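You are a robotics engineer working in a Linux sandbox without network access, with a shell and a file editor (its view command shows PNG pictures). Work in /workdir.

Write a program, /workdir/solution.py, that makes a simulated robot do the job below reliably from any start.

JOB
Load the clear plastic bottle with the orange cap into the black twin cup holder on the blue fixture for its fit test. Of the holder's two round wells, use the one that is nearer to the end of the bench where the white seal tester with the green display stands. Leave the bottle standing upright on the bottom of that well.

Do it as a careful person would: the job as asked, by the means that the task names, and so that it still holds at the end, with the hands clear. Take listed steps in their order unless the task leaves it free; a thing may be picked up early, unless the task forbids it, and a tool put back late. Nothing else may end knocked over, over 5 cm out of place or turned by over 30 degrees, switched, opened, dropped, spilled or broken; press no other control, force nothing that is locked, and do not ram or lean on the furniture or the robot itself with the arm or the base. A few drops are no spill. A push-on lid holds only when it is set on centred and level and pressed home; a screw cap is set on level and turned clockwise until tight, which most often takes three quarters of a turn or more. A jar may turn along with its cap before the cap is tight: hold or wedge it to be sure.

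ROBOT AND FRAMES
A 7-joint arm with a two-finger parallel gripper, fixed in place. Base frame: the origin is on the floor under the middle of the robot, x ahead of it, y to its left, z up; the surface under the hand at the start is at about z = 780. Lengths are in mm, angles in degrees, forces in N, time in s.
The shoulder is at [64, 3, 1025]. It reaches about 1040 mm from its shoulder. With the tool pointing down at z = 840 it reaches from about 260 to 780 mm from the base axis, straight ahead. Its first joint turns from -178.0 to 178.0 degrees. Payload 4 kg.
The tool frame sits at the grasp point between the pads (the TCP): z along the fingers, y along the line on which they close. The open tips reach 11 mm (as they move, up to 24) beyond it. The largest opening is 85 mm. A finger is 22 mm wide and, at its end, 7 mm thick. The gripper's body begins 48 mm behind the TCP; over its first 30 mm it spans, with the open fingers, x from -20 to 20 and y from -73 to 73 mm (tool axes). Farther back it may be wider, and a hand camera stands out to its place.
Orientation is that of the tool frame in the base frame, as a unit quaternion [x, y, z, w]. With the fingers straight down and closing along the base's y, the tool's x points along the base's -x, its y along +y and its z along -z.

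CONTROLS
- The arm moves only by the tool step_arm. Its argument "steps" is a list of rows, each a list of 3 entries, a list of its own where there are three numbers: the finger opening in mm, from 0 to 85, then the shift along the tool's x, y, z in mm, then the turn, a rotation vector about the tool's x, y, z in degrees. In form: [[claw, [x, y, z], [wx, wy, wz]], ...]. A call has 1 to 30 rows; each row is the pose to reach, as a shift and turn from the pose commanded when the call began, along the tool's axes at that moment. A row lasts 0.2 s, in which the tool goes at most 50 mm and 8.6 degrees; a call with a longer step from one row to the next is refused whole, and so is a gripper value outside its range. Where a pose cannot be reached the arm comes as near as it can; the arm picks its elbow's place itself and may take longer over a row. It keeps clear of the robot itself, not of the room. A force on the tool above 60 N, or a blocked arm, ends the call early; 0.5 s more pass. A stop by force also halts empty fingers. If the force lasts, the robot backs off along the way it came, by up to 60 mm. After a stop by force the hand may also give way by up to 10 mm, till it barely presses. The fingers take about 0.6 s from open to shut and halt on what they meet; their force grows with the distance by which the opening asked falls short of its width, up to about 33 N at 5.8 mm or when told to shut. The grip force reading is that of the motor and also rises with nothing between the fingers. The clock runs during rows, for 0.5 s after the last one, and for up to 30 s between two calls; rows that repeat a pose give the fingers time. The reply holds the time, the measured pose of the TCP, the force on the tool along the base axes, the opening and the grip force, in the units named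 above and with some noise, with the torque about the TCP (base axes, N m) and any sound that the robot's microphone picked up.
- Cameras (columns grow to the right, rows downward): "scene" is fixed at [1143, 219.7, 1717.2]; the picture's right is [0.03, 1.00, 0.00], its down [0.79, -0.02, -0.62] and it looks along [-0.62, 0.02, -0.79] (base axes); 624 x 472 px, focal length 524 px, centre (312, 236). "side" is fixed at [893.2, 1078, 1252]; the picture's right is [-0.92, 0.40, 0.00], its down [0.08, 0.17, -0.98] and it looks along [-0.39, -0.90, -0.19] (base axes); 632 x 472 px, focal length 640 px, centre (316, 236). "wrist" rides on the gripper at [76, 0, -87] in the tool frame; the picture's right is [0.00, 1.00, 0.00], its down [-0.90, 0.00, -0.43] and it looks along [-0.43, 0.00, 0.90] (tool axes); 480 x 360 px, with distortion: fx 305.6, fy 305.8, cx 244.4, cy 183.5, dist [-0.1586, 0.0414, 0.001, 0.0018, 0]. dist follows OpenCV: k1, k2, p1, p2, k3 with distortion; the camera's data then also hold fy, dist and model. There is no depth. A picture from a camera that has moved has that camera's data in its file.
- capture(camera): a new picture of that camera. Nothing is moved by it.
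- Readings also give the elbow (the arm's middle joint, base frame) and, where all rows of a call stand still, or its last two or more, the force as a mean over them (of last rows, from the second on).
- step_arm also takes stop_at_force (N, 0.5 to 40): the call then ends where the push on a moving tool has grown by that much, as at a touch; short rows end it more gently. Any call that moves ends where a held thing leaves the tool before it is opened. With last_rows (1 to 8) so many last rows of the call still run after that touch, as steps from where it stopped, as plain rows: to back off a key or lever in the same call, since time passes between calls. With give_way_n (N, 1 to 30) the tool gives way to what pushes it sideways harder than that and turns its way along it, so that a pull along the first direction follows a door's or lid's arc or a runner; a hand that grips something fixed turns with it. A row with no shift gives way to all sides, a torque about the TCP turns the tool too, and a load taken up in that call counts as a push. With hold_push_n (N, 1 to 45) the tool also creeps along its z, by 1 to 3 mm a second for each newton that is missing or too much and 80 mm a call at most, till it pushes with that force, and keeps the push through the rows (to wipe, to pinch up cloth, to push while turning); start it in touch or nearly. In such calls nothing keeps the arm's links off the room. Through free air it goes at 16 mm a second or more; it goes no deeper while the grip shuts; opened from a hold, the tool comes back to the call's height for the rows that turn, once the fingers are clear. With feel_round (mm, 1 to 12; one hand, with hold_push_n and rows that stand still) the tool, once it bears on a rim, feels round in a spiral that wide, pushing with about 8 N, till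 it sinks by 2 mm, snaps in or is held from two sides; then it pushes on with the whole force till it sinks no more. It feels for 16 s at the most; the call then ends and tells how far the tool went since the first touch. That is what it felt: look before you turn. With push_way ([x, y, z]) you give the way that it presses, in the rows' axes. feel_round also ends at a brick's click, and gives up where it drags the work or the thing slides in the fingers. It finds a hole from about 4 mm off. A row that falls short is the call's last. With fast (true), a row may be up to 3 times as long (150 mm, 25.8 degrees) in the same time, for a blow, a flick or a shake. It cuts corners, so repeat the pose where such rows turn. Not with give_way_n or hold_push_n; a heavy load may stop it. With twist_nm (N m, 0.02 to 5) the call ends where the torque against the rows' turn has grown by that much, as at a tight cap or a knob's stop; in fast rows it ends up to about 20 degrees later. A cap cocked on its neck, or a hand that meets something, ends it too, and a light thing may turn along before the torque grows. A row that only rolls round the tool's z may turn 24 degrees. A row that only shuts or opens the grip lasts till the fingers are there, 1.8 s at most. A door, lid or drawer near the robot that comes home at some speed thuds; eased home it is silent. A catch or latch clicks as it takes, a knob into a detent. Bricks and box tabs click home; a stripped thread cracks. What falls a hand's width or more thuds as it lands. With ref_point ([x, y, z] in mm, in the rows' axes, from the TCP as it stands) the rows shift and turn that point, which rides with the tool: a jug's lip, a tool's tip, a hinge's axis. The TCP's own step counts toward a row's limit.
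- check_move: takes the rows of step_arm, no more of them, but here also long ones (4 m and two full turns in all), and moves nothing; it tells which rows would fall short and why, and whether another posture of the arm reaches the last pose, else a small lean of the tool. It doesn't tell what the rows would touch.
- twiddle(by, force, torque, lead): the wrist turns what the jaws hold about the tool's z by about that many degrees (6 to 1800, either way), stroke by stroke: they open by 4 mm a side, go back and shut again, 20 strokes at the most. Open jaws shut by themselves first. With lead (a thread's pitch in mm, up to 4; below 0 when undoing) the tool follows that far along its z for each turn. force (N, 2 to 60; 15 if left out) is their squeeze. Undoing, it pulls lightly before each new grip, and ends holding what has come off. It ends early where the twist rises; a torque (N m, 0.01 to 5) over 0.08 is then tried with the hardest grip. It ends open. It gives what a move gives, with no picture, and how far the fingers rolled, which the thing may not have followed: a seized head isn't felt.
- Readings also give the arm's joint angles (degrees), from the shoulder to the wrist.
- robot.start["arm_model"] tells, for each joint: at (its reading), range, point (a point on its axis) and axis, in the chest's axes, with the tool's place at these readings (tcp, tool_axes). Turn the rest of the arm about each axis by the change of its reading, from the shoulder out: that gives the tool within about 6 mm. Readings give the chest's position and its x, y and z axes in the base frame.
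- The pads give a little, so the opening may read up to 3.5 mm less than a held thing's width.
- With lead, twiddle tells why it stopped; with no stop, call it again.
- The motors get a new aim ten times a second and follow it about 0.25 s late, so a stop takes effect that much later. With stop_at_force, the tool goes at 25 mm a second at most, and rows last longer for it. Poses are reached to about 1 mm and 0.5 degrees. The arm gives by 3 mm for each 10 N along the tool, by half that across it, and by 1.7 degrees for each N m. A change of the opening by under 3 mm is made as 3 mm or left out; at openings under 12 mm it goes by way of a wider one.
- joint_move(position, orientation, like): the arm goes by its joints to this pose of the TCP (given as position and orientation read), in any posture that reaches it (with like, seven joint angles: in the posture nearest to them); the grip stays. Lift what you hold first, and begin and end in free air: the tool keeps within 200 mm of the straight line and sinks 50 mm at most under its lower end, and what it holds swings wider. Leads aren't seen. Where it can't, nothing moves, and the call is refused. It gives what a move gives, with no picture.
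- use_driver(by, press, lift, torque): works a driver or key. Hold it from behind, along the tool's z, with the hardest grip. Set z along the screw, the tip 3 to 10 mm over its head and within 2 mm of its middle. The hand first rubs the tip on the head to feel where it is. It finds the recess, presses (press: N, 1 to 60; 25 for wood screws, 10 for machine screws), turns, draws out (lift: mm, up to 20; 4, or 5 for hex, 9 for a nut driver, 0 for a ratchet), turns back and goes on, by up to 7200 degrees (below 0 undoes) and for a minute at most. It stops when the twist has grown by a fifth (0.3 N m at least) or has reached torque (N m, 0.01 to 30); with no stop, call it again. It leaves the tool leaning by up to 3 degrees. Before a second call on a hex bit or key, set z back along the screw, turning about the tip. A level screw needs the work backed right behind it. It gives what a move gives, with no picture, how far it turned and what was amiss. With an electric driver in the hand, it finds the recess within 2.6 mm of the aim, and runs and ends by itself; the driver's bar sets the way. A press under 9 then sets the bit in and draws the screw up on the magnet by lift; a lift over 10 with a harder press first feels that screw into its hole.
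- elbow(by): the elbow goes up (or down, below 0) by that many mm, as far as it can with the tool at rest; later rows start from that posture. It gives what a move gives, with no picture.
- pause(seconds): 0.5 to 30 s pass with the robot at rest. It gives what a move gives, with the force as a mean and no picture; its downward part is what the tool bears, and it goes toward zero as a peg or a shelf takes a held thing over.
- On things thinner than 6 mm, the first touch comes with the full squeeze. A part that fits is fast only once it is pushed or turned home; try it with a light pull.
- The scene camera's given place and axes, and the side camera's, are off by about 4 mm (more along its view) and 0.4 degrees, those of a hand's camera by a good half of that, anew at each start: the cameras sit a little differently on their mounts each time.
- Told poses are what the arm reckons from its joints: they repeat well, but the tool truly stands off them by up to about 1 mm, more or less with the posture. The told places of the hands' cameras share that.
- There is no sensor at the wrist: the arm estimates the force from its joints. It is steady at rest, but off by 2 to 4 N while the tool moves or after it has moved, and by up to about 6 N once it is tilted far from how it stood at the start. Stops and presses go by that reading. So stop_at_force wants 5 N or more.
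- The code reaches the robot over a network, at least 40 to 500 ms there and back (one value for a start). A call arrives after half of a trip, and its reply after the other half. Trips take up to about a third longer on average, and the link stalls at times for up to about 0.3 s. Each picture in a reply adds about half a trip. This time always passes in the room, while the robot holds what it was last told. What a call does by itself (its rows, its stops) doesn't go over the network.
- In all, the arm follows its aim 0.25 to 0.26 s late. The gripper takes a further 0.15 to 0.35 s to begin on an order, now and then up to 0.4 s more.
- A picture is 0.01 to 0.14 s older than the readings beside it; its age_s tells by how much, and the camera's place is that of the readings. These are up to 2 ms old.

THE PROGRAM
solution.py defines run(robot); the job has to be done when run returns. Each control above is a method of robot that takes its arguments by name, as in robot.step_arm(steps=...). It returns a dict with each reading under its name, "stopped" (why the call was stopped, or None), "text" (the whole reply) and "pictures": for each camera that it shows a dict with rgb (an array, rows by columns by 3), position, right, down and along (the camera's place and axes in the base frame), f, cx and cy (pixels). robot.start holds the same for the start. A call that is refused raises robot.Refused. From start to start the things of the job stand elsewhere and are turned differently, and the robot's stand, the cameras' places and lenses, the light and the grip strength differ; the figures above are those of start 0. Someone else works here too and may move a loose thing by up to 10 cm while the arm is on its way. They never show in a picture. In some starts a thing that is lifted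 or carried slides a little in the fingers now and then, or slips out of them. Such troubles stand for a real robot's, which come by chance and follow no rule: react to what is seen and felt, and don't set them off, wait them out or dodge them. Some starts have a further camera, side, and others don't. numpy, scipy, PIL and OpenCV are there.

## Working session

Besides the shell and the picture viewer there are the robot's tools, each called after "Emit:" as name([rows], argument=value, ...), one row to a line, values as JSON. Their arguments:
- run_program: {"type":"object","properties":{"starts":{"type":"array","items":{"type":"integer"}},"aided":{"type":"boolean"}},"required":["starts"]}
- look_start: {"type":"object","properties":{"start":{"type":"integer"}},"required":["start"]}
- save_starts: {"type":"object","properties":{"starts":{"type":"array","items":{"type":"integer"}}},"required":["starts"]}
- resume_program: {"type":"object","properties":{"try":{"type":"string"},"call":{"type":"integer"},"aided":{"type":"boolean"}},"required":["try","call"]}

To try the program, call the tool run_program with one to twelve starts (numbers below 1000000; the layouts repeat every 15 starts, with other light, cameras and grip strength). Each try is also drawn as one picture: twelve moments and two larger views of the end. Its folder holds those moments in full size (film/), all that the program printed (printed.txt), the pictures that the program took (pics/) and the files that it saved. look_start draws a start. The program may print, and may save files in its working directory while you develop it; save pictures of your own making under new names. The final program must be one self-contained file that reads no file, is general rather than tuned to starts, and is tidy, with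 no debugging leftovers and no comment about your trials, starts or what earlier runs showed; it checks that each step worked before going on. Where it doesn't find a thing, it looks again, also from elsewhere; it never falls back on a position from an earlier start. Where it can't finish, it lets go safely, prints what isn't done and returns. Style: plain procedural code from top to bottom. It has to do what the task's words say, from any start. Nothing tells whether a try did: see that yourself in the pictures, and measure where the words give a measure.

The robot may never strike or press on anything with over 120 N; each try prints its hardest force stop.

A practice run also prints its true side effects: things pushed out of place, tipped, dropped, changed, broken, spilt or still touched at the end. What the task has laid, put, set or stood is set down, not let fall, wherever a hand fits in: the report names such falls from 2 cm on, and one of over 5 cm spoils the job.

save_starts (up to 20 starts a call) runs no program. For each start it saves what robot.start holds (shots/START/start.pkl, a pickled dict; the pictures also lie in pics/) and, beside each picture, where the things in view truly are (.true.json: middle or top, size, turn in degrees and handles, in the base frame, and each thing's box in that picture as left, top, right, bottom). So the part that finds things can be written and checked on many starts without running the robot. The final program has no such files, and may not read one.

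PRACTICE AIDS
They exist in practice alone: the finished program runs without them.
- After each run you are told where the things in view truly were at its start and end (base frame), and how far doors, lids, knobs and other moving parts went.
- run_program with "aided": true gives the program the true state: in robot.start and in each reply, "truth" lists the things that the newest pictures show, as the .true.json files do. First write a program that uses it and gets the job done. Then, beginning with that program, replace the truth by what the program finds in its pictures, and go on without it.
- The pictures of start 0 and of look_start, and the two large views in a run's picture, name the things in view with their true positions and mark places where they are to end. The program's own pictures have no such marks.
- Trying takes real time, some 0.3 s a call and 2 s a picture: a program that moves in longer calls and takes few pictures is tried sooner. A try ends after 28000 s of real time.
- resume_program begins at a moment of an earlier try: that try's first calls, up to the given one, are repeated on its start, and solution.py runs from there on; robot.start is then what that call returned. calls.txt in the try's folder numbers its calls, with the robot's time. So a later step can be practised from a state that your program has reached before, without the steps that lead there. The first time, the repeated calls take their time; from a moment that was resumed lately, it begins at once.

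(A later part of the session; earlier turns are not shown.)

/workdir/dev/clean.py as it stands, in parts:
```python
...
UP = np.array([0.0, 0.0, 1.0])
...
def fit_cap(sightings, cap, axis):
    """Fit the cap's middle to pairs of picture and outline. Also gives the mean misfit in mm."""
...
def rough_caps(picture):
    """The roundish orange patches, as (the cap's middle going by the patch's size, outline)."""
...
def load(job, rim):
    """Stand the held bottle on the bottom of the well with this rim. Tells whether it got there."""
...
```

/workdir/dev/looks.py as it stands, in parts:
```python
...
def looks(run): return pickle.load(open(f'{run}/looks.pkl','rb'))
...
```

Emit:
run_program(starts=[200,201,202,203,204,205,206,207,208,209,210,211])

```text
start 200: the program ran to its end; ended at 71 s after 31 calls; force stops 0; side effects: none; picture: runs/022_start200/film.png
truly, at the start (base frame, mm): plastic bottle middle [329.0, 198.0, 875.0], turned -162.0 degrees; front cup well top [820.0, 62.0, 936.0], turned -129.0 degrees; clamp lever middle [624.0, 5.0, 954.0], turned to 0.0 degrees (shut 0.0, open 75.0); front hold-down finger middle [696.0, -20.0, 1019.0], turned to 0.0 degrees (shut 0.0, open 80.0); brass thumb screw middle [636.0, -3.0, 921.0], turned to 0.0 degrees (shut 0.0, open 360.0); black star knob middle [669.0, 23.0, 960.0], turned to 0.0 degrees (shut 0.0, open 270.0); bottle cap middle [329.0, 198.0, 965.0], turned -162.0 degrees; front probe tip middle [725.0, 46.0, 1004.0], slid to 3.2 (shut 0.0, open 4.0); hex key middle [602.0, -210.0, 782.0], turned -70.0 degrees
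truly, at the end (base frame, mm): plastic bottle middle [818.0, 61.0, 1032.0], turned 116.0 degrees; front cup well top [820.0, 62.0, 936.0], turned -129.0 degrees; bottle cap middle [818.0, 61.0, 1121.0], turned 116.0 degrees; front hold-down finger middle [696.0, -20.0, 1019.0], turned to 0.0 degrees (shut 0.0, open 80.0); front probe tip middle [725.0, 46.0, 1004.0], slid to 3.4 (shut 0.0, open 4.0); twin cup holder middle [815.0, 7.0, 969.0], turned -129.0 degrees; left probe tip middle [814.0, 129.0, 1008.0], slid to 2.9 (shut 0.0, open 4.0); black star knob middle [669.0, 23.0, 960.0], turned to 0.0 degrees (shut 0.0, open 270.0); rear hold-down finger middle [900.0, -38.0, 1020.0], turned to -0.0 degrees (shut 0.0, open 80.0); clamp lever middle [624.0, 5.0, 954.0], turned to 0.0 degrees (shut 0.0, open 75.0); rear steel lock screw middle [905.0, -94.0, 964.0], turned to 0.0 degrees (shut 0.0, open 180.0)
truly, parts that move: clamp lever turns from 0 (shut) to 75 (open) degrees: 0 at the start, 0 to 0 on the way, 0 at the end; front hold-down finger turns from 0 (shut) to 80 (open) degrees: 0 at the start, 0 to 0 on the way, 0 at the end; brass thumb screw turns from 0 (shut) to 360 (open) degrees: 0 at the start, 0 to 0 on the way, 0 at the end; black star knob turns from 0 (shut) to 270 (open) degrees: 0 at the start, 0 to 0 on the way, 0 at the end; front probe tip slides from 0 (shut) to 4 (open) mm: 3.2 at the start, 3.2 to 3.4 on the way, 3.4 at the end; left probe tip slides from 0 (shut) to 4 (open) mm: 3 at the start, 2.9 to 3 on the way, 2.9 at the end; rear hold-down finger turns from 0 (shut) to 80 (open) degrees: -0 at the start, -0 to -0 on the way, -0 at the end; rear steel lock screw turns from 0 (shut) to 180 (open) degrees: 0 at the start, 0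 to 0 on the way, 0 at the end
Done: the bottle stands upright on the bottom of the well nearer to the seal tester.

start 201: the program ran to its end; ended at 75 s after 31 calls; force stops 0; side effects: none; picture: runs/022_start201/film.png
truly, at the start (base frame, mm): plastic bottle middle [372.0, 142.0, 875.0], turned 129.0 degrees; front cup well top [820.0, 62.0, 936.0], turned -129.0 degrees; bottle cap middle [372.0, 142.0, 965.0], turned 129.0 degrees; clamp lever middle [624.0, 5.0, 954.0], turned to 0.0 degrees (shut 0.0, open 75.0); front hold-down finger middle [696.0, -20.0, 1019.0], turned to 0.0 degrees (shut 0.0, open 80.0); brass thumb screw middle [636.0, -3.0, 921.0], turned to 0.0 degrees (shut 0.0, open 360.0); black star knob middle [669.0, 23.0, 960.0], turned to 0.0 degrees (shut 0.0, open 270.0); front probe tip middle [725.0, 46.0, 1004.0], slid to 3.2 (shut 0.0, open 4.0); hex key middle [385.0, -210.0, 782.0], turned -70.0 degrees
truly, at the end (base frame, mm): plastic bottle middle [821.0, 63.0, 1032.0], turned 59.0 degrees; front cup well top [820.0, 62.0, 936.0], turned -129.0 degrees; bottle cap middle [820.0, 63.0, 1121.0], turned 59.0 degrees; front hold-down finger middle [696.0, -20.0, 1019.0], turned to 0.0 degrees (shut 0.0, open 80.0); front probe tip middle [725.0, 46.0, 1004.0], slid to 3.4 (shut 0.0, open 4.0); twin cup holder middle [815.0, 7.0, 969.0], turned -129.0 degrees; left probe tip middle [814.0, 129.0, 1008.0], slid to 2.9 (shut 0.0, open 4.0); black star knob middle [669.0, 23.0, 960.0], turned to 0.0 degrees (shut 0.0, open 270.0); rear hold-down finger middle [900.0, -38.0, 1020.0], turned to -0.0 degrees (shut 0.0, open 80.0); clamp lever middle [624.0, 5.0, 954.0], turned to 0.0 degrees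 (shut 0.0, open 75.0); rear steel lock screw middle [905.0, -94.0, 964.0], turned to 0.0 degrees (shut 0.0, open 180.0)
truly, parts that move: clamp lever turns from 0 (shut) to 75 (open) degrees: 0 at the start, 0 to 0 on the way, 0 at the end; front hold-down finger turns from 0 (shut) to 80 (open) degrees: 0 at the start, 0 to 0 on the way, 0 at the end; brass thumb screw turns from 0 (shut) to 360 (open) degrees: 0 at the start, 0 to 0 on the way, 0 at the end; black star knob turns from 0 (shut) to 270 (open) degrees: 0 at the start, 0 to 0 on the way, 0 at the end; front probe tip slides from 0 (shut) to 4 (open) mm: 3.2 at the start, 3.2 to 3.4 on the way, 3.4 at the end; left probe tip slides from 0 (shut) to 4 (open) mm: 3 at the start, 2.9 to 3 on the way, 2.9 at the end; rear hold-down finger turns from 0 (shut) to 80 (open) degrees: -0 at the start, -0 to -0 on the way, -0 at the end; rear steel lock screw turns from 0 (shut) to 180 (open) degrees: 0 at the start, 0 to 0 on the way, 0 at the end
Done: the bottle stands upright on the bottom of the well nearer to the seal tester.

start 202: the program ran to its end; ended at 77 s after 31 calls; force stops 0; side effects: none; picture: runs/022_start202/film.png
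truly, at the start (base frame, mm): plastic bottle middle [360.0, 232.0, 875.0], turned -172.0 degrees; bottle cap middle [360.0, 232.0, 965.0], turned -172.0 degrees
truly, at the end (base frame, mm): plastic bottle middle [819.0, 60.0, 1032.0], turned 115.0 degrees; front cup well top [820.0, 62.0, 936.0], turned -129.0 degrees; bottle cap middle [819.0, 60.0, 1121.0], turned 115.0 degrees; front hold-down finger middle [696.0, -20.0, 1019.0], turned to 0.0 degrees (shut 0.0, open 80.0); front probe tip middle [725.0, 46.0, 1004.0], slid to 3.4 (shut 0.0, open 4.0); twin cup holder middle [815.0, 7.0, 969.0], turned -129.0 degrees; left probe tip middle [814.0, 129.0, 1008.0], slid to 2.9 (shut 0.0, open 4.0); black star knob middle [669.0, 23.0, 960.0], turned to 0.0 degrees (shut 0.0, open 270.0); rear hold-down finger middle [900.0, -38.0, 1020.0], turned to -0.0 degrees (shut 0.0, open 80.0); clamp lever middle [624.0, 5.0, 954.0], turned to 0.0 degrees (shut 0.0, open 75.0); brass thumb screw middle [636.0, -3.0, 921.0], turned to 0.0 degrees (shut 0.0, open 360.0); rear steel lock screw middle [905.0, -94.0, 964.0], turned to 0.0 degrees (shut 0.0, open 180.0)
truly, parts that move: front hold-down finger turns from 0 (shut) to 80 (open) degrees: 0 at the start, 0 to 0 on the way, 0 at the end; clamp lever turns from 0 (shut) to 75 (open) degrees: 0 at the start, 0 to 0 on the way, 0 at the end; front probe tip slides from 0 (shut) to 4 (open) mm: 3.2 at the start, 3.2 to 3.4 on the way, 3.4 at the end; black star knob turns from 0 (shut) to 270 (open) degrees: 0 at the start, 0 to 0 on the way, 0 at the end; brass thumb screw turns from 0 (shut) to 360 (open) degrees: 0 at the start, 0 to 0 on the way, 0 at the end; left probe tip slides from 0 (shut) to 4 (open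) mm: 3 at the start, 2.9 to 3 on the way, 2.9 at the end; rear hold-down finger turns from 0 (shut) to 80 (open) degrees: -0 at the start, -0 to -0 on the way, -0 at the end; rear steel lock screw turns from 0 (shut) to 180 (open) degrees: 0 at the start, 0 to 0 on the way, 0 at the end
Done: the bottle stands upright on the bottom of the well nearer to the seal tester.

start 203: the program ran to its end; ended at 71 s after 32 calls; force stops 0; side effects: none; picture: runs/022_start203/film.png
truly, at the start (base frame, mm): plastic bottle middle [294.0, 350.0, 875.0], turned 77.0 degrees; front cup well top [820.0, 62.0, 936.0], turned -129.0 degrees; clamp lever middle [624.0, 5.0, 954.0], turned to 0.0 degrees (shut 0.0, open 75.0); bottle cap middle [294.0, 350.0, 965.0], turned 77.0 degrees; black star knob middle [669.0, 23.0, 960.0], turned to 0.0 degrees (shut 0.0, open 270.0); brass thumb screw middle [636.0, -3.0, 921.0], turned to 0.0 degrees (shut 0.0, open 360.0); front hold-down finger middle [696.0, -20.0, 1019.0], turned to 0.0 degrees (shut 0.0, open 80.0); front probe tip middle [725.0, 46.0, 1004.0], slid to 3.2 (shut 0.0, open 4.0)
truly, at the end (base frame, mm): plastic bottle middle [819.0, 61.0, 1032.0], turned -15.0 degrees; front cup well top [820.0, 62.0, 936.0], turned -129.0 degrees; bottle cap middle [818.0, 61.0, 1121.0], turned -15.0 degrees; front hold-down finger middle [696.0, -20.0, 1019.0], turned to 0.0 degrees (shut 0.0, open 80.0); front probe tip middle [725.0, 46.0, 1004.0], slid to 3.4 (shut 0.0, open 4.0); twin cup holder middle [815.0, 7.0, 969.0], turned -129.0 degrees; black star knob middle [669.0, 23.0, 960.0], turned to 0.0 degrees (shut 0.0, open 270.0); rear hold-down finger middle [900.0, -38.0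, 1020.0], turned to -0.0 degrees (shut 0.0, open 80.0); clamp lever middle [624.0, 5.0, 954.0], turned to 0.0 degrees (shut 0.0, open 75.0); rear steel lock screw middle [905.0, -94.0, 964.0], turned to 0.0 degrees (shut 0.0, open 180.0)
truly, parts that move: clamp lever turns from 0 (shut) to 75 (open) degrees: 0 at the start, 0 to 0 on the way, 0 at the end; black star knob turns from 0 (shut) to 270 (open) degrees: 0 at the start, 0 to 0 on the way, 0 at the end; brass thumb screw turns from 0 (shut) to 360 (open) degrees: 0 at the start, 0 to 0 on the way, 0 at the end; front hold-down finger turns from 0 (shut) to 80 (open) degrees: 0 at the start, 0 to 0 on the way, 0 at the end; front probe tip slides from 0 (shut) to 4 (open) mm: 3.2 at the start, 3.2 to 3.4 on the way, 3.4 at the end; rear hold-down finger turns from 0 (shut) to 80 (open) degrees: -0 at the start, -0 to -0 on the way, -0 at the end; rear steel lock screw turns from 0 (shut) to 180 (open) degrees: 0 at the start, 0 to 0 on the way, 0 at the end; front finger sleeve slides from 0 (shut) to 1 (open) mm: 0.1 at the start, 0.1 to 0.1 on the way, 0.1 at the end
Done: the bottle stands upright on the bottom of the well nearer to the seal tester.

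start 204: the program ran to its end; ended at 76 s after 33 calls; force stops 0; side effects: none; picture: runs/022_start204/film.png
truly, at the start (base frame, mm): plastic bottle middle [421.0, 157.0, 875.0], turned -74.0 degrees; front cup well top [820.0, 12.0, 936.0], turned -129.0 degrees; bottle cap middle [421.0, 157.0, 965.0], turned -74.0 degrees
truly, at the end (base frame, mm): plastic bottle middle [819.0, 13.0, 1032.0], turned -137.0 degrees; front cup well top [820.0, 12.0, 936.0], turned -129.0 degrees; bottle cap middle [819.0, 13.0, 1121.0], turned -137.0 degrees; front hold-down finger middle [696.0, -70.0, 1019.0], turned to 0.0 degrees (shut 0.0, open 80.0); front probe tip middle [725.0, -4.0, 1004.0], slid to 3.4 (shut 0.0, open 4.0); twin cup holder middle [815.0, -43.0, 969.0], turned -129.0 degrees; left probe tip middle [814.0, 79.0, 1008.0], slid to 2.9 (shut 0.0, open 4.0); black star knob middle [669.0, -27.0, 960.0], turned to 0.0 degrees (shut 0.0, open 270.0); rear hold-down finger middle [900.0, -88.0, 1020.0], turned to -0.0 degrees (shut 0.0, open 80.0); clamp lever middle [624.0, -45.0, 954.0], turned to 0.0 degrees (shut 0.0, open 75.0); rear steel lock screw middle [905.0, -144.0, 964.0], turned to 0.0 degrees (shut 0.0, open 180.0)
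truly, parts that move: front hold-down finger turns from 0 (shut) to 80 (open) degrees: 0 at the start, 0 to 0 on the way, 0 at the end; front probe tip slides from 0 (shut) to 4 (open) mm: 3.2 at the start, 3.2 to 3.4 on the way, 3.4 at the end; clamp lever turns from 0 (shut) to 75 (open) degrees: 0 at the start, 0 to 0 on the way, 0 at the end; black star knob turns from 0 (shut) to 270 (open) degrees: 0 at the start, 0 to 0 on the way, 0 at the end; left probe tip slides from 0 (shut) to 4 (open) mm: 3 at the start, 2.9 to 3 on the way, 2.9 at the end; rear hold-down finger turns from 0 (shut) to 80 (open) degrees: -0 at the start, -0 to -0 on the way, -0 at the end; rear steel lock screw turns from 0 (shut) to 180 (open) degrees: 0 at the start, 0 to 0 on the way, 0 at the end; front finger sleeve slides from 0 (shut) to 1 (open) mm: 0.1 at the start, 0.1 to 0.1 on the way, 0.1 at the end
Done: the bottle stands upright on the bottom of the well nearer to the seal tester.

start 205: the program ran to its end; ended at 79 s after 32 calls; force stops 0; side effects: none; picture: runs/022_start205/film.png
truly, at the start (base frame, mm): plastic bottle middle [370.0, 228.0, 875.0], turned -180.0 degrees; front cup well top [820.0, 62.0, 936.0], turned -129.0 degrees; bottle cap middle [370.0, 228.0, 965.0], turned -180.0 degrees; clamp lever middle [624.0, 5.0, 954.0], turned to 0.0 degrees (shut 0.0, open 75.0); black star knob middle [669.0, 23.0, 960.0], turned to 0.0 degrees (shut 0.0, open 270.0); brass thumb screw middle [636.0, -3.0, 921.0], turned to 0.0 degrees (shut 0.0, open 360.0); front hold-down finger middle [696.0, -20.0, 1019.0], turned to 0.0 degrees (shut 0.0, open 80.0); front probe tip middle [725.0, 46.0, 1004.0], slid to 3.2 (shut 0.0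, open 4.0); left probe tip middle [814.0, 129.0, 1008.0], slid to 3.0 (shut 0.0, open 4.0)
truly, at the end (base frame, mm): plastic bottle middle [820.0, 61.0, 1032.0], turned 108.0 degrees; front cup well top [820.0, 62.0, 936.0], turned -129.0 degrees; bottle cap middle [820.0, 61.0, 1121.0], turned 108.0 degrees; front hold-down finger middle [696.0, -20.0, 1019.0], turned to 0.0 degrees (shut 0.0, open 80.0); front probe tip middle [725.0, 46.0, 1004.0], slid to 3.4 (shut 0.0, open 4.0); twin cup holder middle [815.0, 7.0, 969.0], turned -129.0 degrees; left probe tip middle [814.0, 129.0, 1008.0], slid to 2.9 (shut 0.0, open 4.0); black star knob middle [669.0, 23.0, 960.0], turned to 0.0 degrees (shut 0.0, open 270.0); rear hold-down finger middle [900.0, -38.0, 1020.0], turned to -0.0 degrees (shut 0.0, open 80.0); clamp lever middle [624.0, 5.0, 954.0], turned to 0.0 degrees (shut 0.0, open 75.0); brass thumb screw middle [636.0, -3.0, 921.0], turned to 0.0 degrees (shut 0.0, open 360.0); rear steel lock screw middle [905.0, -94.0, 964.0], turned to 0.0 degrees (shut 0.0, open 180.0)
truly, parts that move: clamp lever turns from 0 (shut) to 75 (open) degrees: 0 at the start, 0 to 0 on the way, 0 at the end; black star knob turns from 0 (shut) to 270 (open) degrees: 0 at the start, 0 to 0 on the way, 0 at the end; brass thumb screw turns from 0 (shut) to 360 (open) degrees: 0 at the start, 0 to 0 on the way, 0 at the end; front hold-down finger turns from 0 (shut) to 80 (open) degrees: 0 at the start, 0 to 0 on the way, 0 at the end; front probe tip slides from 0 (shut) to 4 (open) mm: 3.2 at the start, 3.2 to 3.4 on the way, 3.4 at the end; left probe tip slides from 0 (shut) to 4 (open) mm: 3 at the start, 2.9 to 3 on the way, 2.9 at the end; rear hold-down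 finger turns from 0 (shut) to 80 (open) degrees: -0 at the start, -0 to -0 on the way, -0 at the end; rear steel lock screw turns from 0 (shut) to 180 (open) degrees: 0 at the start, 0 to 0 on the way, 0 at the end
Done: the bottle stands upright on the bottom of the well nearer to the seal tester.

start 206: the program ran to its end; ended at 79 s after 31 calls; force stops 0; side effects: none; picture: runs/022_start206/film.png
truly, at the start (base frame, mm): plastic bottle middle [363.0, 424.0, 875.0], turned -124.0 degrees; clamp lever middle [624.0, 5.0, 954.0], turned to 0.0 degrees (shut 0.0, open 75.0); brass thumb screw middle [636.0, -3.0, 921.0], turned to 0.0 degrees (shut 0.0, open 360.0); front hold-down finger middle [696.0, -20.0, 1019.0], turned to 0.0 degrees (shut 0.0, open 80.0); black star knob middle [669.0, 23.0, 960.0], turned to 0.0 degrees (shut 0.0, open 270.0); front probe tip middle [725.0, 46.0, 1004.0], slid to 3.2 (shut 0.0, open 4.0); hex key middle [520.0, -106.0, 782.0], turned -70.0 degrees
truly, at the end (base frame, mm): plastic bottle middle [821.0, 62.0, 1032.0], turned 166.0 degrees; front cup well top [820.0, 62.0, 936.0], turned -129.0 degrees; bottle cap middle [821.0, 62.0, 1121.0], turned 166.0 degrees; front hold-down finger middle [696.0, -20.0, 1019.0], turned to 0.0 degrees (shut 0.0, open 80.0); front probe tip middle [725.0, 46.0, 1004.0], slid to 3.4 (shut 0.0, open 4.0); twin cup holder middle [815.0, 7.0, 969.0], turned -129.0 degrees; left probe tip middle [814.0, 129.0, 1008.0], slid to 2.9 (shut 0.0, open 4.0); black star knob middle [669.0, 23.0, 960.0], turned to 0.0 degrees (shut 0.0, open 270.0); rear hold-down finger middle [900.0, -38.0, 1020.0], turned to -0.0 degrees (shut 0.0, open 80.0);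 clamp lever middle [624.0, 5.0, 954.0], turned to 0.0 degrees (shut 0.0, open 75.0)
truly, parts that move: clamp lever turns from 0 (shut) to 75 (open) degrees: 0 at the start, 0 to 0 on the way, 0 at the end; brass thumb screw turns from 0 (shut) to 360 (open) degrees: 0 at the start, 0 to 0 on the way, 0 at the end; front hold-down finger turns from 0 (shut) to 80 (open) degrees: 0 at the start, 0 to 0 on the way, 0 at the end; black star knob turns from 0 (shut) to 270 (open) degrees: 0 at the start, 0 to 0 on the way, 0 at the end; front probe tip slides from 0 (shut) to 4 (open) mm: 3.2 at the start, 3.2 to 3.4 on the way, 3.4 at the end; left probe tip slides from 0 (shut) to 4 (open) mm: 3 at the start, 2.9 to 3 on the way, 2.9 at the end; rear hold-down finger turns from 0 (shut) to 80 (open) degrees: -0 at the start, -0 to -0 on the way, -0 at the end; rear steel lock screw turns from 0 (shut) to 180 (open) degrees: 0 at the start, 0 to 0 on the way, 0 at the end
Done: the bottle stands upright on the bottom of the well nearer to the seal tester.

start 207: the program ran to its end; ended at 84 s after 32 calls; force stops 0; side effects: none; picture: runs/022_start207/film.png
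truly, at the start (base frame, mm): plastic bottle middle [250.0, 224.0, 875.0], turned -131.0 degrees; front cup well top [820.0, 112.0, 936.0], turned -129.0 degrees; bottle cap middle [250.0, 224.0, 965.0], turned -131.0 degrees; clamp lever middle [624.0, 55.0, 954.0], turned to 0.0 degrees (shut 0.0, open 75.0); front hold-down finger middle [696.0, 30.0, 1019.0], turned to 0.0 degrees (shut 0.0, open 80.0); black star knob middle [669.0, 73.0, 960.0], turned to 0.0 degrees (shut 0.0, open 270.0); brass thumb screw middle [636.0, 47.0, 921.0], turned to 0.0 degrees (shut 0.0, open 360.0); front probe tip middle [725.0, 96.0, 1004.0], slid to 3.2 (shut 0.0, open 4.0)
truly, at the end (base frame, mm): plastic bottle middle [820.0, 113.0, 1032.0], turned 127.0 degrees; front cup well top [820.0, 112.0, 936.0], turned -129.0 degrees; bottle cap middle [820.0, 113.0, 1121.0], turned 127.0 degrees; front hold-down finger middle [696.0, 30.0, 1019.0], turned to 0.0 degrees (shut 0.0, open 80.0); front probe tip middle [725.0, 96.0, 1004.0], slid to 3.4 (shut 0.0, open 4.0); twin cup holder middle [815.0, 57.0, 969.0], turned -129.0 degrees; left probe tip middle [814.0, 179.0, 1008.0], slid to 2.9 (shut 0.0, open 4.0); black star knob middle [669.0, 73.0, 960.0], turned to 0.0 degrees (shut 0.0, open 270.0); rear hold-down finger middle [900.0, 12.0, 1020.0], turned to -0.0 degrees (shut 0.0, open 80.0); clamp lever middle [624.0, 55.0, 954.0], turned to 0.0 degrees (shut 0.0, open 75.0); rear steel lock screw middle [905.0, -44.0, 964.0], turned to 0.0 degrees (shut 0.0, open 180.0)
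truly, parts that move: clamp lever turns from 0 (shut) to 75 (open) degrees: 0 at the start, 0 to 0 on the way, 0 at the end; front hold-down finger turns from 0 (shut) to 80 (open) degrees: 0 at the start, 0 to 0 on the way, 0 at the end; black star knob turns from 0 (shut) to 270 (open) degrees: 0 at the start, 0 to 0 on the way, 0 at the end; brass thumb screw turns from 0 (shut) to 360 (open) degrees: 0 at the start, 0 to 0 on the way, 0 at the end; front probe tip slides from 0 (shut) to 4 (open) mm: 3.2 at the start, 3.2 to 3.4 on the way, 3.4 at the end; left probe tip slides from 0 (shut) to 4 (open) mm: 3 at the start, 2.9 to 3 on the way, 2.9 at the end; rear hold-down finger turns from 0 (shut) to 80 (open) degrees: -0 at the start, -0 to -0 on the way, -0 at the end; rear steel lock screw turns from 0 (shut) to 180 (open) degrees: 0 at the start, 0 to 0 on the way, 0 at the end
Done: the bottle stands upright on the bottom of the well nearer to the seal tester.

start 208: the program ran to its end; ended at 79 s after 32 calls; force stops 0; side effects: none; picture: runs/022_start208/film.png
truly, at the start (base frame, mm): plastic bottle middle [405.0, 159.0, 875.0], turned -30.0 degrees; front cup well top [820.0, 62.0, 936.0], turned -129.0 degrees; bottle cap middle [405.0, 159.0, 965.0], turned -30.0 degrees; clamp lever middle [624.0, 5.0, 954.0], turned to 0.0 degrees (shut 0.0, open 75.0); black star knob middle [669.0, 23.0, 960.0], turned to 0.0 degrees (shut 0.0, open 270.0); front hold-down finger middle [696.0, -20.0, 1019.0], turned to 0.0 degrees (shut 0.0, open 80.0); brass thumb screw middle [636.0, -3.0, 921.0], turned to 0.0 degrees (shut 0.0, open 360.0); front probe tip middle [725.0, 46.0, 1004.0], slid to 3.2 (shut 0.0, open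 4.0)
truly, at the end (base frame, mm): plastic bottle middle [820.0, 63.0, 1032.0], turned -90.0 degrees; front cup well top [820.0, 62.0, 936.0], turned -129.0 degrees; bottle cap middle [820.0, 63.0, 1121.0], turned -90.0 degrees; front hold-down finger middle [696.0, -20.0, 1019.0], turned to 0.0 degrees (shut 0.0, open 80.0); front probe tip middle [725.0, 46.0, 1004.0], slid to 3.4 (shut 0.0, open 4.0); twin cup holder middle [815.0, 7.0, 969.0], turned -129.0 degrees; left probe tip middle [814.0, 129.0, 1008.0], slid to 2.9 (shut 0.0, open 4.0); black star knob middle [669.0, 23.0, 960.0], turned to 0.0 degrees (shut 0.0, open 270.0); rear hold-down finger middle [900.0, -38.0, 1020.0], turned to -0.0 degrees (shut 0.0, open 80.0); clamp lever middle [624.0, 5.0, 954.0], turned to 0.0 degrees (shut 0.0, open 75.0); brass thumb screw middle [636.0, -3.0, 921.0], turned to 0.0 degrees (shut 0.0, open 360.0); rear steel lock screw middle [905.0, -94.0, 964.0], turned to 0.0 degrees (shut 0.0, open 180.0)
truly, parts that move: clamp lever turns from 0 (shut) to 75 (open) degrees: 0 at the start, 0 to 0 on the way, 0 at the end; black star knob turns from 0 (shut) to 270 (open) degrees: 0 at the start, 0 to 0 on the way, 0 at the end; front hold-down finger turns from 0 (shut) to 80 (open) degrees: 0 at the start, 0 to 0 on the way, 0 at the end; brass thumb screw turns from 0 (shut) to 360 (open) degrees: 0 at the start, 0 to 0 on the way, 0 at the end; front probe tip slides from 0 (shut) to 4 (open) mm: 3.2 at the start, 3.2 to 3.4 on the way, 3.4 at the end; left probe tip slides from 0 (shut) to 4 (open) mm: 3 at the start, 2.9 to 3 on the way, 2.9 at the end; rear hold-down finger turns from 0 (shut) to 80 (open) degrees: -0 at the start, -0 to -0 on the way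, -0 at the end; rear steel lock screw turns from 0 (shut) to 180 (open) degrees: 0 at the start, 0 to 0 on the way, 0 at the end
Done: the bottle stands upright on the bottom of the well nearer to the seal tester.

start 209: the program ran to its end; ended at 78 s after 31 calls; force stops 0; side effects: none; picture: runs/022_start209/film.png
truly, at the start (base frame, mm): plastic bottle middle [439.0, 344.0, 875.0], turned 8.0 degrees; front cup well top [820.0, 62.0, 936.0], turned -129.0 degrees; clamp lever middle [624.0, 5.0, 954.0], turned to 0.0 degrees (shut 0.0, open 75.0); bottle cap middle [439.0, 344.0, 965.0], turned 8.0 degrees; front hold-down finger middle [696.0, -20.0, 1019.0], turned to 0.0 degrees (shut 0.0, open 80.0); black star knob middle [669.0, 23.0, 960.0], turned to 0.0 degrees (shut 0.0, open 270.0); brass thumb screw middle [636.0, -3.0, 921.0], turned to 0.0 degrees (shut 0.0, open 360.0); front probe tip middle [725.0, 46.0, 1004.0], slid to 3.2 (shut 0.0, open 4.0)
truly, at the end (base frame, mm): plastic bottle middle [819.0, 61.0, 1032.0], turned -50.0 degrees; bottle cap middle [819.0, 61.0, 1121.0], turned -50.0 degrees; front hold-down finger middle [696.0, -20.0, 1019.0], turned to 0.0 degrees (shut 0.0, open 80.0); front probe tip middle [725.0, 46.0, 1004.0], slid to 3.4 (shut 0.0, open 4.0); twin cup holder middle [815.0, 7.0, 969.0], turned -129.0 degrees; left probe tip middle [814.0, 129.0, 1008.0], slid to 2.9 (shut 0.0, open 4.0); black star knob middle [669.0, 23.0, 960.0], turned to 0.0 degrees (shut 0.0, open 270.0); rear hold-down finger middle [900.0, -38.0, 1020.0], turned to -0.0 degrees (shut 0.0, open 80.0); clamp lever middle [624.0, 5.0, 954.0], turned to 0.0 degrees (shut 0.0, open 75.0); rear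 steel lock screw middle [905.0, -94.0, 964.0], turned to 0.0 degrees (shut 0.0, open 180.0)
truly, parts that move: clamp lever turns from 0 (shut) to 75 (open) degrees: 0 at the start, 0 to 0 on the way, 0 at the end; front hold-down finger turns from 0 (shut) to 80 (open) degrees: 0 at the start, 0 to 0 on the way, 0 at the end; black star knob turns from 0 (shut) to 270 (open) degrees: 0 at the start, 0 to 0 on the way, 0 at the end; brass thumb screw turns from 0 (shut) to 360 (open) degrees: 0 at the start, 0 to 0 on the way, 0 at the end; front probe tip slides from 0 (shut) to 4 (open) mm: 3.2 at the start, 3.2 to 3.4 on the way, 3.4 at the end; left probe tip slides from 0 (shut) to 4 (open) mm: 3 at the start, 2.9 to 3 on the way, 2.9 at the end; rear hold-down finger turns from 0 (shut) to 80 (open) degrees: -0 at the start, -0 to -0 on the way, -0 at the end; rear steel lock screw turns from 0 (shut) to 180 (open) degrees: 0 at the start, 0 to 0 on the way, 0 at the end
Done: the bottle stands upright on the bottom of the well nearer to the seal tester.

start 210: the program ran to its end; ended at 67 s after 31 calls; force stops 0; side effects: none; picture: runs/022_start210/film.png
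truly, at the start (base frame, mm): plastic bottle middle [456.0, 544.0, 875.0], turned -162.0 degrees; front cup well top [820.0, 112.0, 936.0], turned -129.0 degrees; bottle cap middle [456.0, 544.0, 965.0], turned -162.0 degrees
truly, at the end (base frame, mm): plastic bottle middle [818.0, 113.0, 1032.0], turned 153.0 degrees; front cup well top [820.0, 112.0, 936.0], turned -129.0 degrees; bottle cap middle [818.0, 113.0, 1121.0], turned 153.0 degrees; front hold-down finger middle [696.0, 30.0, 1019.0], turned to 0.0 degrees (shut 0.0, open 80.0); front probe tip middle [725.0, 96.0, 1004.0], slid to 3.4 (shut 0.0, open 4.0); twin cup holder middle [815.0, 57.0, 969.0], turned -129.0 degrees; left probe tip middle [814.0, 179.0, 1008.0], slid to 2.9 (shut 0.0, open 4.0); black star knob middle [669.0, 73.0, 960.0], turned to 0.0 degrees (shut 0.0, open 270.0); rear hold-down finger middle [900.0, 12.0, 1020.0], turned to -0.0 degrees (shut 0.0, open 80.0); clamp lever middle [624.0, 55.0, 954.0], turned to 0.0 degrees (shut 0.0, open 75.0); rear steel lock screw middle [905.0, -44.0, 964.0], turned to 0.0 degrees (shut 0.0, open 180.0)
truly, parts that move: front hold-down finger turns from 0 (shut) to 80 (open) degrees: 0 at the start, 0 to 0 on the way, 0 at the end; clamp lever turns from 0 (shut) to 75 (open) degrees: 0 at the start, 0 to 0 on the way, 0 at the end; black star knob turns from 0 (shut) to 270 (open) degrees: 0 at the start, 0 to 0 on the way, 0 at the end; left probe tip slides from 0 (shut) to 4 (open) mm: 3 at the start, 2.9 to 3 on the way, 2.9 at the end; rear hold-down finger turns from 0 (shut) to 80 (open) degrees: -0 at the start, -0 to -0 on the way, -0 at the end; front probe tip slides from 0 (shut) to 4 (open) mm: 3.2 at the start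, 3.2 to 3.4 on the way, 3.4 at the end; rear steel lock screw turns from 0 (shut) to 180 (open) degrees: 0 at the start, 0 to 0 on the way, 0 at the end; bench scale tare button slides from 0 (shut) to 2 (open) mm: -0 at the start, -0 to -0 on the way, -0 at the end
Done: the bottle stands upright on the bottom of the well nearer to the seal tester.

start 211: the program ran to its end; ended at 69 s after 31 calls; force stops 0; side effects: none; picture: runs/022_start211/film.png
truly, at the start (base frame, mm): plastic bottle middle [372.0, 236.0, 875.0], turned -8.0 degrees; front cup well top [820.0, 62.0, 936.0], turned -129.0 degrees; bottle cap middle [372.0, 236.0, 965.0], turned -8.0 degrees; clamp lever middle [624.0, 5.0, 954.0], turned to 0.0 degrees (shut 0.0, open 75.0); black star knob middle [669.0, 23.0, 960.0], turned to 0.0 degrees (shut 0.0, open 270.0); brass thumb screw middle [636.0, -3.0, 921.0], turned to 0.0 degrees (shut 0.0, open 360.0); front hold-down finger middle [696.0, -20.0, 1019.0], turned to 0.0 degrees (shut 0.0, open 80.0); front probe tip middle [725.0, 46.0, 1004.0], slid to 3.2 (shut 0.0, open 4.0)
truly, at the end (base frame, mm): plastic bottle middle [824.0, 59.0, 1032.0], turned -75.0 degrees; front cup well top [820.0, 62.0, 936.0], turned -129.0 degrees; bottle cap middle [823.0, 59.0, 1121.0], turned -75.0 degrees; front hold-down finger middle [696.0, -20.0, 1019.0], turned to 0.0 degrees (shut 0.0, open 80.0); front probe tip middle [725.0, 46.0, 1004.0], slid to 3.4 (shut 0.0, open 4.0); twin cup holder middle [815.0, 7.0, 969.0], turned -129.0 degrees; left probe tip middle [814.0, 129.0, 1008.0], slid to 2.9 (shut 0.0, open 4.0); black star knob middle [669.0, 23.0, 960.0], turned to 0.0 degrees (shut 0.0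, open 270.0); rear hold-down finger middle [900.0, -38.0, 1020.0], turned to -0.0 degrees (shut 0.0, open 80.0); clamp lever middle [624.0, 5.0, 954.0], turned to 0.0 degrees (shut 0.0, open 75.0); brass thumb screw middle [636.0, -3.0, 921.0], turned to 0.0 degrees (shut 0.0, open 360.0); rear steel lock screw middle [905.0, -94.0, 964.0], turned to 0.0 degrees (shut 0.0, open 180.0)
truly, parts that move: clamp lever turns from 0 (shut) to 75 (open) degrees: 0 at the start, 0 to 0 on the way, 0 at the end; black star knob turns from 0 (shut) to 270 (open) degrees: 0 at the start, 0 to 0 on the way, 0 at the end; brass thumb screw turns from 0 (shut) to 360 (open) degrees: 0 at the start, 0 to 0 on the way, 0 at the end; front hold-down finger turns from 0 (shut) to 80 (open) degrees: 0 at the start, 0 to 0 on the way, 0 at the end; front probe tip slides from 0 (shut) to 4 (open) mm: 3.2 at the start, 3.2 to 3.4 on the way, 3.4 at the end; left probe tip slides from 0 (shut) to 4 (open) mm: 3 at the start, 2.9 to 3 on the way, 2.9 at the end; rear hold-down finger turns from 0 (shut) to 80 (open) degrees: -0 at the start, -0 to -0 on the way, -0 at the end; rear steel lock screw turns from 0 (shut) to 180 (open) degrees: 0 at the start, 0 to 0 on the way, 0 at the end
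Done: the bottle stands upright on the bottom of the well nearer to the seal tester.
```

Emit:
run_program(starts=[212,213,214])

```text
start 212: the program ran to its end; ended at 65 s after 31 calls; force stops 0; side effects: none; picture: runs/023_start212/film.png
truly, at the start (base frame, mm): plastic bottle middle [329.0, 333.0, 875.0], turned 24.0 degrees; front cup well top [820.0, 112.0, 936.0], turned -129.0 degrees; bottle cap middle [329.0, 333.0, 965.0], turned 24.0 degrees
truly, at the end (base frame, mm): plastic bottle middle [819.0, 113.0, 1032.0], turned -58.0 degrees; front cup well top [820.0, 112.0, 936.0], turned -129.0 degrees; bottle cap middle [819.0, 113.0, 1121.0], turned -58.0 degrees; front hold-down finger middle [696.0, 30.0, 1019.0], turned to 0.0 degrees (shut 0.0, open 80.0); front probe tip middle [725.0, 96.0, 1004.0], slid to 3.4 (shut 0.0, open 4.0); twin cup holder middle [815.0, 57.0, 969.0], turned -129.0 degrees; left probe tip middle [814.0, 179.0, 1008.0], slid to 2.9 (shut 0.0, open 4.0); black star knob middle [669.0, 73.0, 960.0], turned to 0.0 degrees (shut 0.0, open 270.0); rear hold-down finger middle [900.0, 12.0, 1020.0], turned to -0.0 degrees (shut 0.0, open 80.0); clamp lever middle [624.0, 55.0, 954.0], turned to 0.0 degrees (shut 0.0, open 75.0); rear steel lock screw middle [905.0, -44.0, 964.0], turned to 0.0 degrees (shut 0.0, open 180.0)
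truly, parts that move: front hold-down finger turns from 0 (shut) to 80 (open) degrees: 0 at the start, 0 to 0 on the way, 0 at the end; clamp lever turns from 0 (shut) to 75 (open) degrees: 0 at the start, 0 to 0 on the way, 0 at the end; front probe tip slides from 0 (shut) to 4 (open) mm: 3.2 at the start, 3.2 to 3.4 on the way, 3.4 at the end; black star knob turns from 0 (shut) to 270 (open) degrees: 0 at the start, 0 to 0 on the way, 0 at the end; left probe tip slides from 0 (shut) to 4 (open) mm: 3 at the start, 2.9 to 3 on the way, 2.9 at the end; rear hold-down finger turns from 0 (shut) to 80 (open) degrees: -0 at the start, -0 to -0 on the way, -0 at the end; rear steel lock screw turns from 0 (shut) to 180 (open) degrees: 0 at the start, 0 to 0 on the way, 0 at the end; front finger sleeve slides from 0 (shut) to 1 (open) mm: 0.1 at the start, 0.1 to 0.1 on the way, 0.1 at the end
Done: the bottle stands upright on the bottom of the well nearer to the seal tester.

start 213: the program ran to its end; ended at 81 s after 31 calls; force stops 0; side effects: none; picture: runs/023_start213/film.png
truly, at the start (base frame, mm): plastic bottle middle [444.0, 99.0, 875.0], turned -171.0 degrees; bottle cap middle [444.0, 99.0, 965.0], turned -171.0 degrees; clamp lever middle [674.0, -45.0, 954.0], turned to 0.0 degrees (shut 0.0, open 75.0); front hold-down finger middle [746.0, -70.0, 1019.0], turned to 0.0 degrees (shut 0.0, open 80.0); brass thumb screw middle [686.0, -53.0, 921.0], turned to 0.0 degrees (shut 0.0, open 360.0); black star knob middle [719.0, -27.0, 960.0], turned to 0.0 degrees (shut 0.0, open 270.0)
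truly, at the end (base frame, mm): plastic bottle middle [869.0, 12.0, 1032.0], turned 125.0 degrees; front cup well top [870.0, 12.0, 936.0], turned -129.0 degrees; bottle cap middle [868.0, 12.0, 1121.0], turned 125.0 degrees; front hold-down finger middle [746.0, -70.0, 1019.0], turned to 0.0 degrees (shut 0.0, open 80.0); front probe tip middle [775.0, -4.0, 1004.0], slid to 3.4 (shut 0.0, open 4.0); left probe tip middle [864.0, 79.0, 1008.0], slid to 2.9 (shut 0.0, open 4.0); twin cup holder middle [865.0, -43.0, 969.0], turned -129.0 degrees; black star knob middle [719.0, -27.0, 960.0], turned to 0.0 degrees (shut 0.0, open 270.0); clamp lever middle [674.0, -45.0, 954.0], turned to 0.0 degrees (shut 0.0, open 75.0); rear hold-down finger middle [950.0, -88.0, 1020.0], turned to -0.0 degrees (shut 0.0, open 80.0); rear steel lock screw middle [955.0, -144.0, 964.0], turned to 0.0 degrees (shut 0.0, open 180.0)
truly, parts that move: clamp lever turns from 0 (shut) to 75 (open) degrees: 0 at the start, 0 to 0 on the way, 0 at the end; front hold-down finger turns from 0 (shut) to 80 (open) degrees: 0 at the start, 0 to 0 on the way, 0 at the end; brass thumb screw turns from 0 (shut) to 360 (open) degrees: 0 at the start, 0 to 0 on the way, 0 at the end; black star knob turns from 0 (shut) to 270 (open) degrees: 0 at the start, 0 to 0 on the way, 0 at the end; front probe tip slides from 0 (shut) to 4 (open) mm: 3.2 at the start, 3.2 to 3.4 on the way, 3.4 at the end; left probe tip slides from 0 (shut) to 4 (open) mm: 3 at the start, 2.9 to 3 on the way, 2.9 at the end; rear hold-down finger turns from 0 (shut) to 80 (open) degrees: -0 at the start, -0 to -0 on the way, -0 at the end; rear steel lock screw turns from 0 (shut) to 180 (open) degrees: 0 at the start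, 0 to 0 on the way, 0 at the end
Done: the bottle stands upright on the bottom of the well nearer to the seal tester.

start 214: the program ran to its end; ended at 72 s after 31 calls; force stops 0; side effects: none; picture: runs/023_start214/film.png
truly, at the start (base frame, mm): plastic bottle middle [395.0, 123.0, 875.0], turned -26.0 degrees; front cup well top [820.0, 62.0, 936.0], turned -129.0 degrees; bottle cap middle [395.0, 123.0, 965.0], turned -26.0 degrees; clamp lever middle [624.0, 5.0, 954.0], turned to 0.0 degrees (shut 0.0, open 75.0); front hold-down finger middle [696.0, -20.0, 1019.0], turned to 0.0 degrees (shut 0.0, open 80.0); brass thumb screw middle [636.0, -3.0, 921.0], turned to 0.0 degrees (shut 0.0, open 360.0); black star knob middle [669.0, 23.0, 960.0], turned to 0.0 degrees (shut 0.0, open 270.0); front probe tip middle [725.0, 46.0, 1004.0], slid to 3.2 (shut 0.0, open 4.0); hex key middle [520.0, -122.0, 782.0], turned -70.0 degrees; twin cup holder middle [815.0, 7.0, 969.0], turned -129.0 degrees
truly, at the end (base frame, mm): plastic bottle middle [820.0, 63.0, 1032.0], turned -92.0 degrees; front cup well top [820.0, 62.0, 936.0], turned -129.0 degrees; bottle cap middle [820.0, 63.0, 1121.0], turned -92.0 degrees; front hold-down finger middle [696.0, -20.0, 1019.0], turned to 0.0 degrees (shut 0.0, open 80.0); front probe tip middle [725.0, 46.0, 1004.0], slid to 3.4 (shut 0.0, open 4.0); twin cup holder middle [815.0, 7.0, 969.0], turned -129.0 degrees; left probe tip middle [814.0, 129.0, 1008.0], slid to 2.9 (shut 0.0, open 4.0); black star knob middle [669.0, 23.0, 960.0], turned to 0.0 degrees (shut 0.0, open 270.0); rear hold-down finger middle [900.0, -38.0, 1020.0], turned to -0.0 degrees (shut 0.0,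 open 80.0); clamp lever middle [624.0, 5.0, 954.0], turned to 0.0 degrees (shut 0.0, open 75.0); brass thumb screw middle [636.0, -3.0, 921.0], turned to 0.0 degrees (shut 0.0, open 360.0); rear steel lock screw middle [905.0, -94.0, 964.0], turned to 0.0 degrees (shut 0.0, open 180.0)
truly, parts that move: clamp lever turns from 0 (shut) to 75 (open) degrees: 0 at the start, 0 to 0 on the way, 0 at the end; front hold-down finger turns from 0 (shut) to 80 (open) degrees: 0 at the start, 0 to 0 on the way, 0 at the end; brass thumb screw turns from 0 (shut) to 360 (open) degrees: 0 at the start, 0 to 0 on the way, 0 at the end; black star knob turns from 0 (shut) to 270 (open) degrees: 0 at the start, 0 to 0 on the way, 0 at the end; front probe tip slides from 0 (shut) to 4 (open) mm: 3.2 at the start, 3.2 to 3.4 on the way, 3.4 at the end; left probe tip slides from 0 (shut) to 4 (open) mm: 3 at the start, 2.9 to 3 on the way, 2.9 at the end; rear hold-down finger turns from 0 (shut) to 80 (open) degrees: -0 at the start, -0 to -0 on the way, -0 at the end; rear steel lock screw turns from 0 (shut) to 180 (open) degrees: 0 at the start, 0 to 0 on the way, 0 at the end
Done: the bottle stands upright on the bottom of the well nearer to the seal tester.
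```

```bash
cd /workdir && cmp solution.py runs/022_start200/solution.py && echo same; ls runs/022_start211/pics | head -40; cat runs/022_start211/calls.txt | cut -c1-110 | tail -16; cat $(ls runs/022_start211/pics/*wrist*.json | tail -1)
```

```text
same
000_scene.json
000_scene.png
000_side.json
000_side.png
000_wrist.json
000_wrist.png
003_wrist.json
003_wrist.png
005_wrist.json
005_wrist.png
007_wrist.json
007_wrist.png
010_wrist.json
010_wrist.png
013_wrist.json
013_wrist.png
016_wrist.json
016_wrist.png
020_wrist.json
020_wrist.png
023_wrist.json
023_wrist.png
025_wrist.json
025_wrist.png
031_wrist.json
031_wrist.png
036_wrist.json
036_wrist.png
041_wrist.json
041_wrist.png
16 41.6 s step_arm
17 41.6 s capture
18 45.1 s step_arm
19 45.1 s capture
20 47.0 s step_arm
21 50.2 s step_arm
22 54.8 s step_arm
23 54.8 s capture
24 56.5 s step_arm
25 60.8 s step_arm
26 63.6 s step_arm
27 63.6 s capture
28 65.5 s step_arm
29 67.7 s step_arm
30 69.1 s step_arm
31 69.1 s capture
{"position": [685.9, 0.4, 1333.7], "right": [0.4143, -0.9101, 0.0036], "down": [-0.7472, -0.3424, -0.5696], "along": [0.5196, 0.2333, -0.8219], "f": 305.6, "cx": 244.4, "cy": 183.5, "fy": 305.8, "dist": [-0.1586, 0.0414, 0.001, 0.0018, 0], "model": "radial", "age_s": 0.038}
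```

```bash
cd /workdir && cat > /tmp/slide.py <<'E'
import sys,glob,json; sys.path.insert(0,'dev')
from clean import *
tiles=[]
for d in sorted(glob.glob('runs/022_*')+glob.glob('runs/023_*')):
    fs=sorted(glob.glob(d+'/pics/*_wrist.json')); P=[]
    for f in fs[-4:]:
        p={k:(np.array(v) if isinstance(v,list) else v) for k,v in json.load(open(f)).items()}
        p['rgb']=cv2.imread(f[:-4]+'png')[...,::-1].copy(); P.append(p)
    rel=[]
    for p in P[:3]:
        c,o=min(rough_caps(p),key=lambda it:np.linalg.norm(it[0]-p['position']))
        cap,_=fit_cap([(p,o)],c,UP); rel.append((cap-p['position'])[2])
    print(d[-3:],len(fs),'cap sank in the fingers by',round(rel[0]-rel[1],1),round(rel[0]-rel[2],1))
    tiles.append(cv2.resize(P[3]['rgb'],(256,192),interpolation=cv2.INTER_AREA))
cv2.imwrite('/tmp/looks.png',np.vstack([np.hstack(tiles[i:i+5]) for i in (0,5,10)])[...,::-1])
E
python3 /tmp/slide.py
```

```text
200 13 cap sank in the fingers by 0.5 0.5
201 13 cap sank in the fingers by 0.4 -0.1
202 13 cap sank in the fingers by 0.4 0.7
203 13 cap sank in the fingers by 1.4 0.4
204 14 cap sank in the fingers by 1.8 1.6
205 13 cap sank in the fingers by -0.1 -0.4
206 13 cap sank in the fingers by 0.1 0.1
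207 13 cap sank in the fingers by 0.5 0.3
208 13 cap sank in the fingers by 0.8 0.1
209 13 cap sank in the fingers by 0.9 0.9
210 13 cap sank in the fingers by 0.3 0.1
211 13 cap sank in the fingers by 14.3 14.6
212 13 cap sank in the fingers by 0.5 0.1
213 13 cap sank in the fingers by 1.5 1.1
214 13 cap sank in the fingers by 0.0 -0.1
```

View /tmp/looks.png

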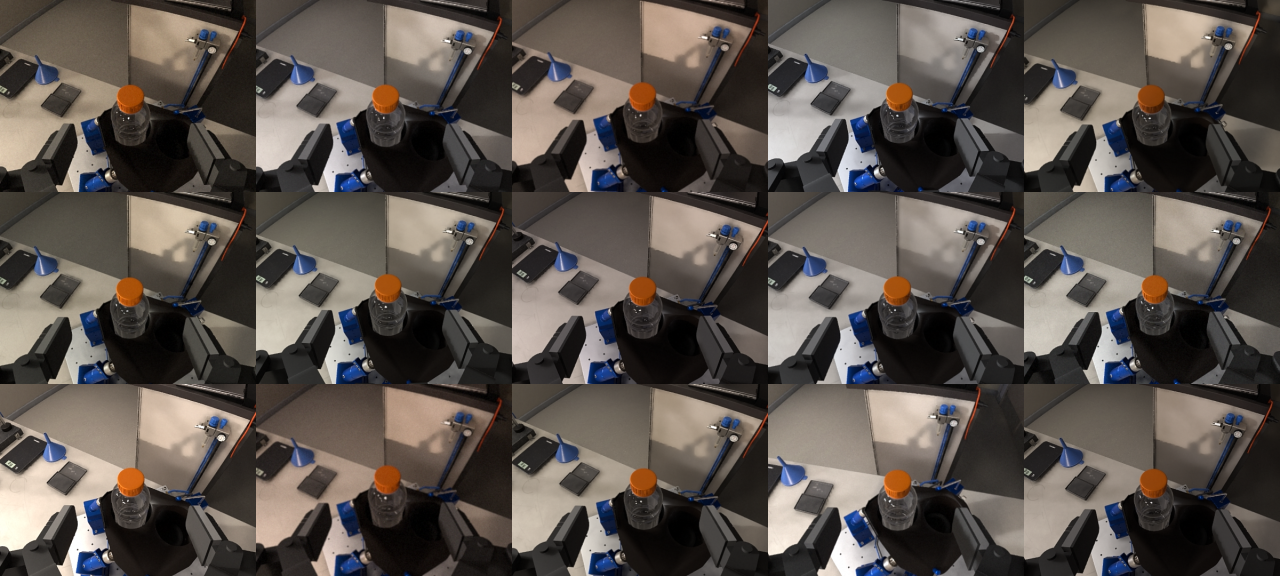

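```bash
cd /workdir && ls -l solution.py && wc -l solution.py && python3 -c "import ast;t=ast.parse(open('solution.py').read());print([n.name for n in t.body if isinstance(n,ast.FunctionDef)][-5:])" && grep -nE "open\(|pickle|truth|imwrite|np\.load|np\.save" solution.py; echo "grep rc=$?"
```

```text
-rw-r--r-- 1 agent agent 41952 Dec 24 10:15 solution.py
895 solution.py
['load', 'stands_in', 'choose_well', 'do_job', 'run']
grep rc=1
```

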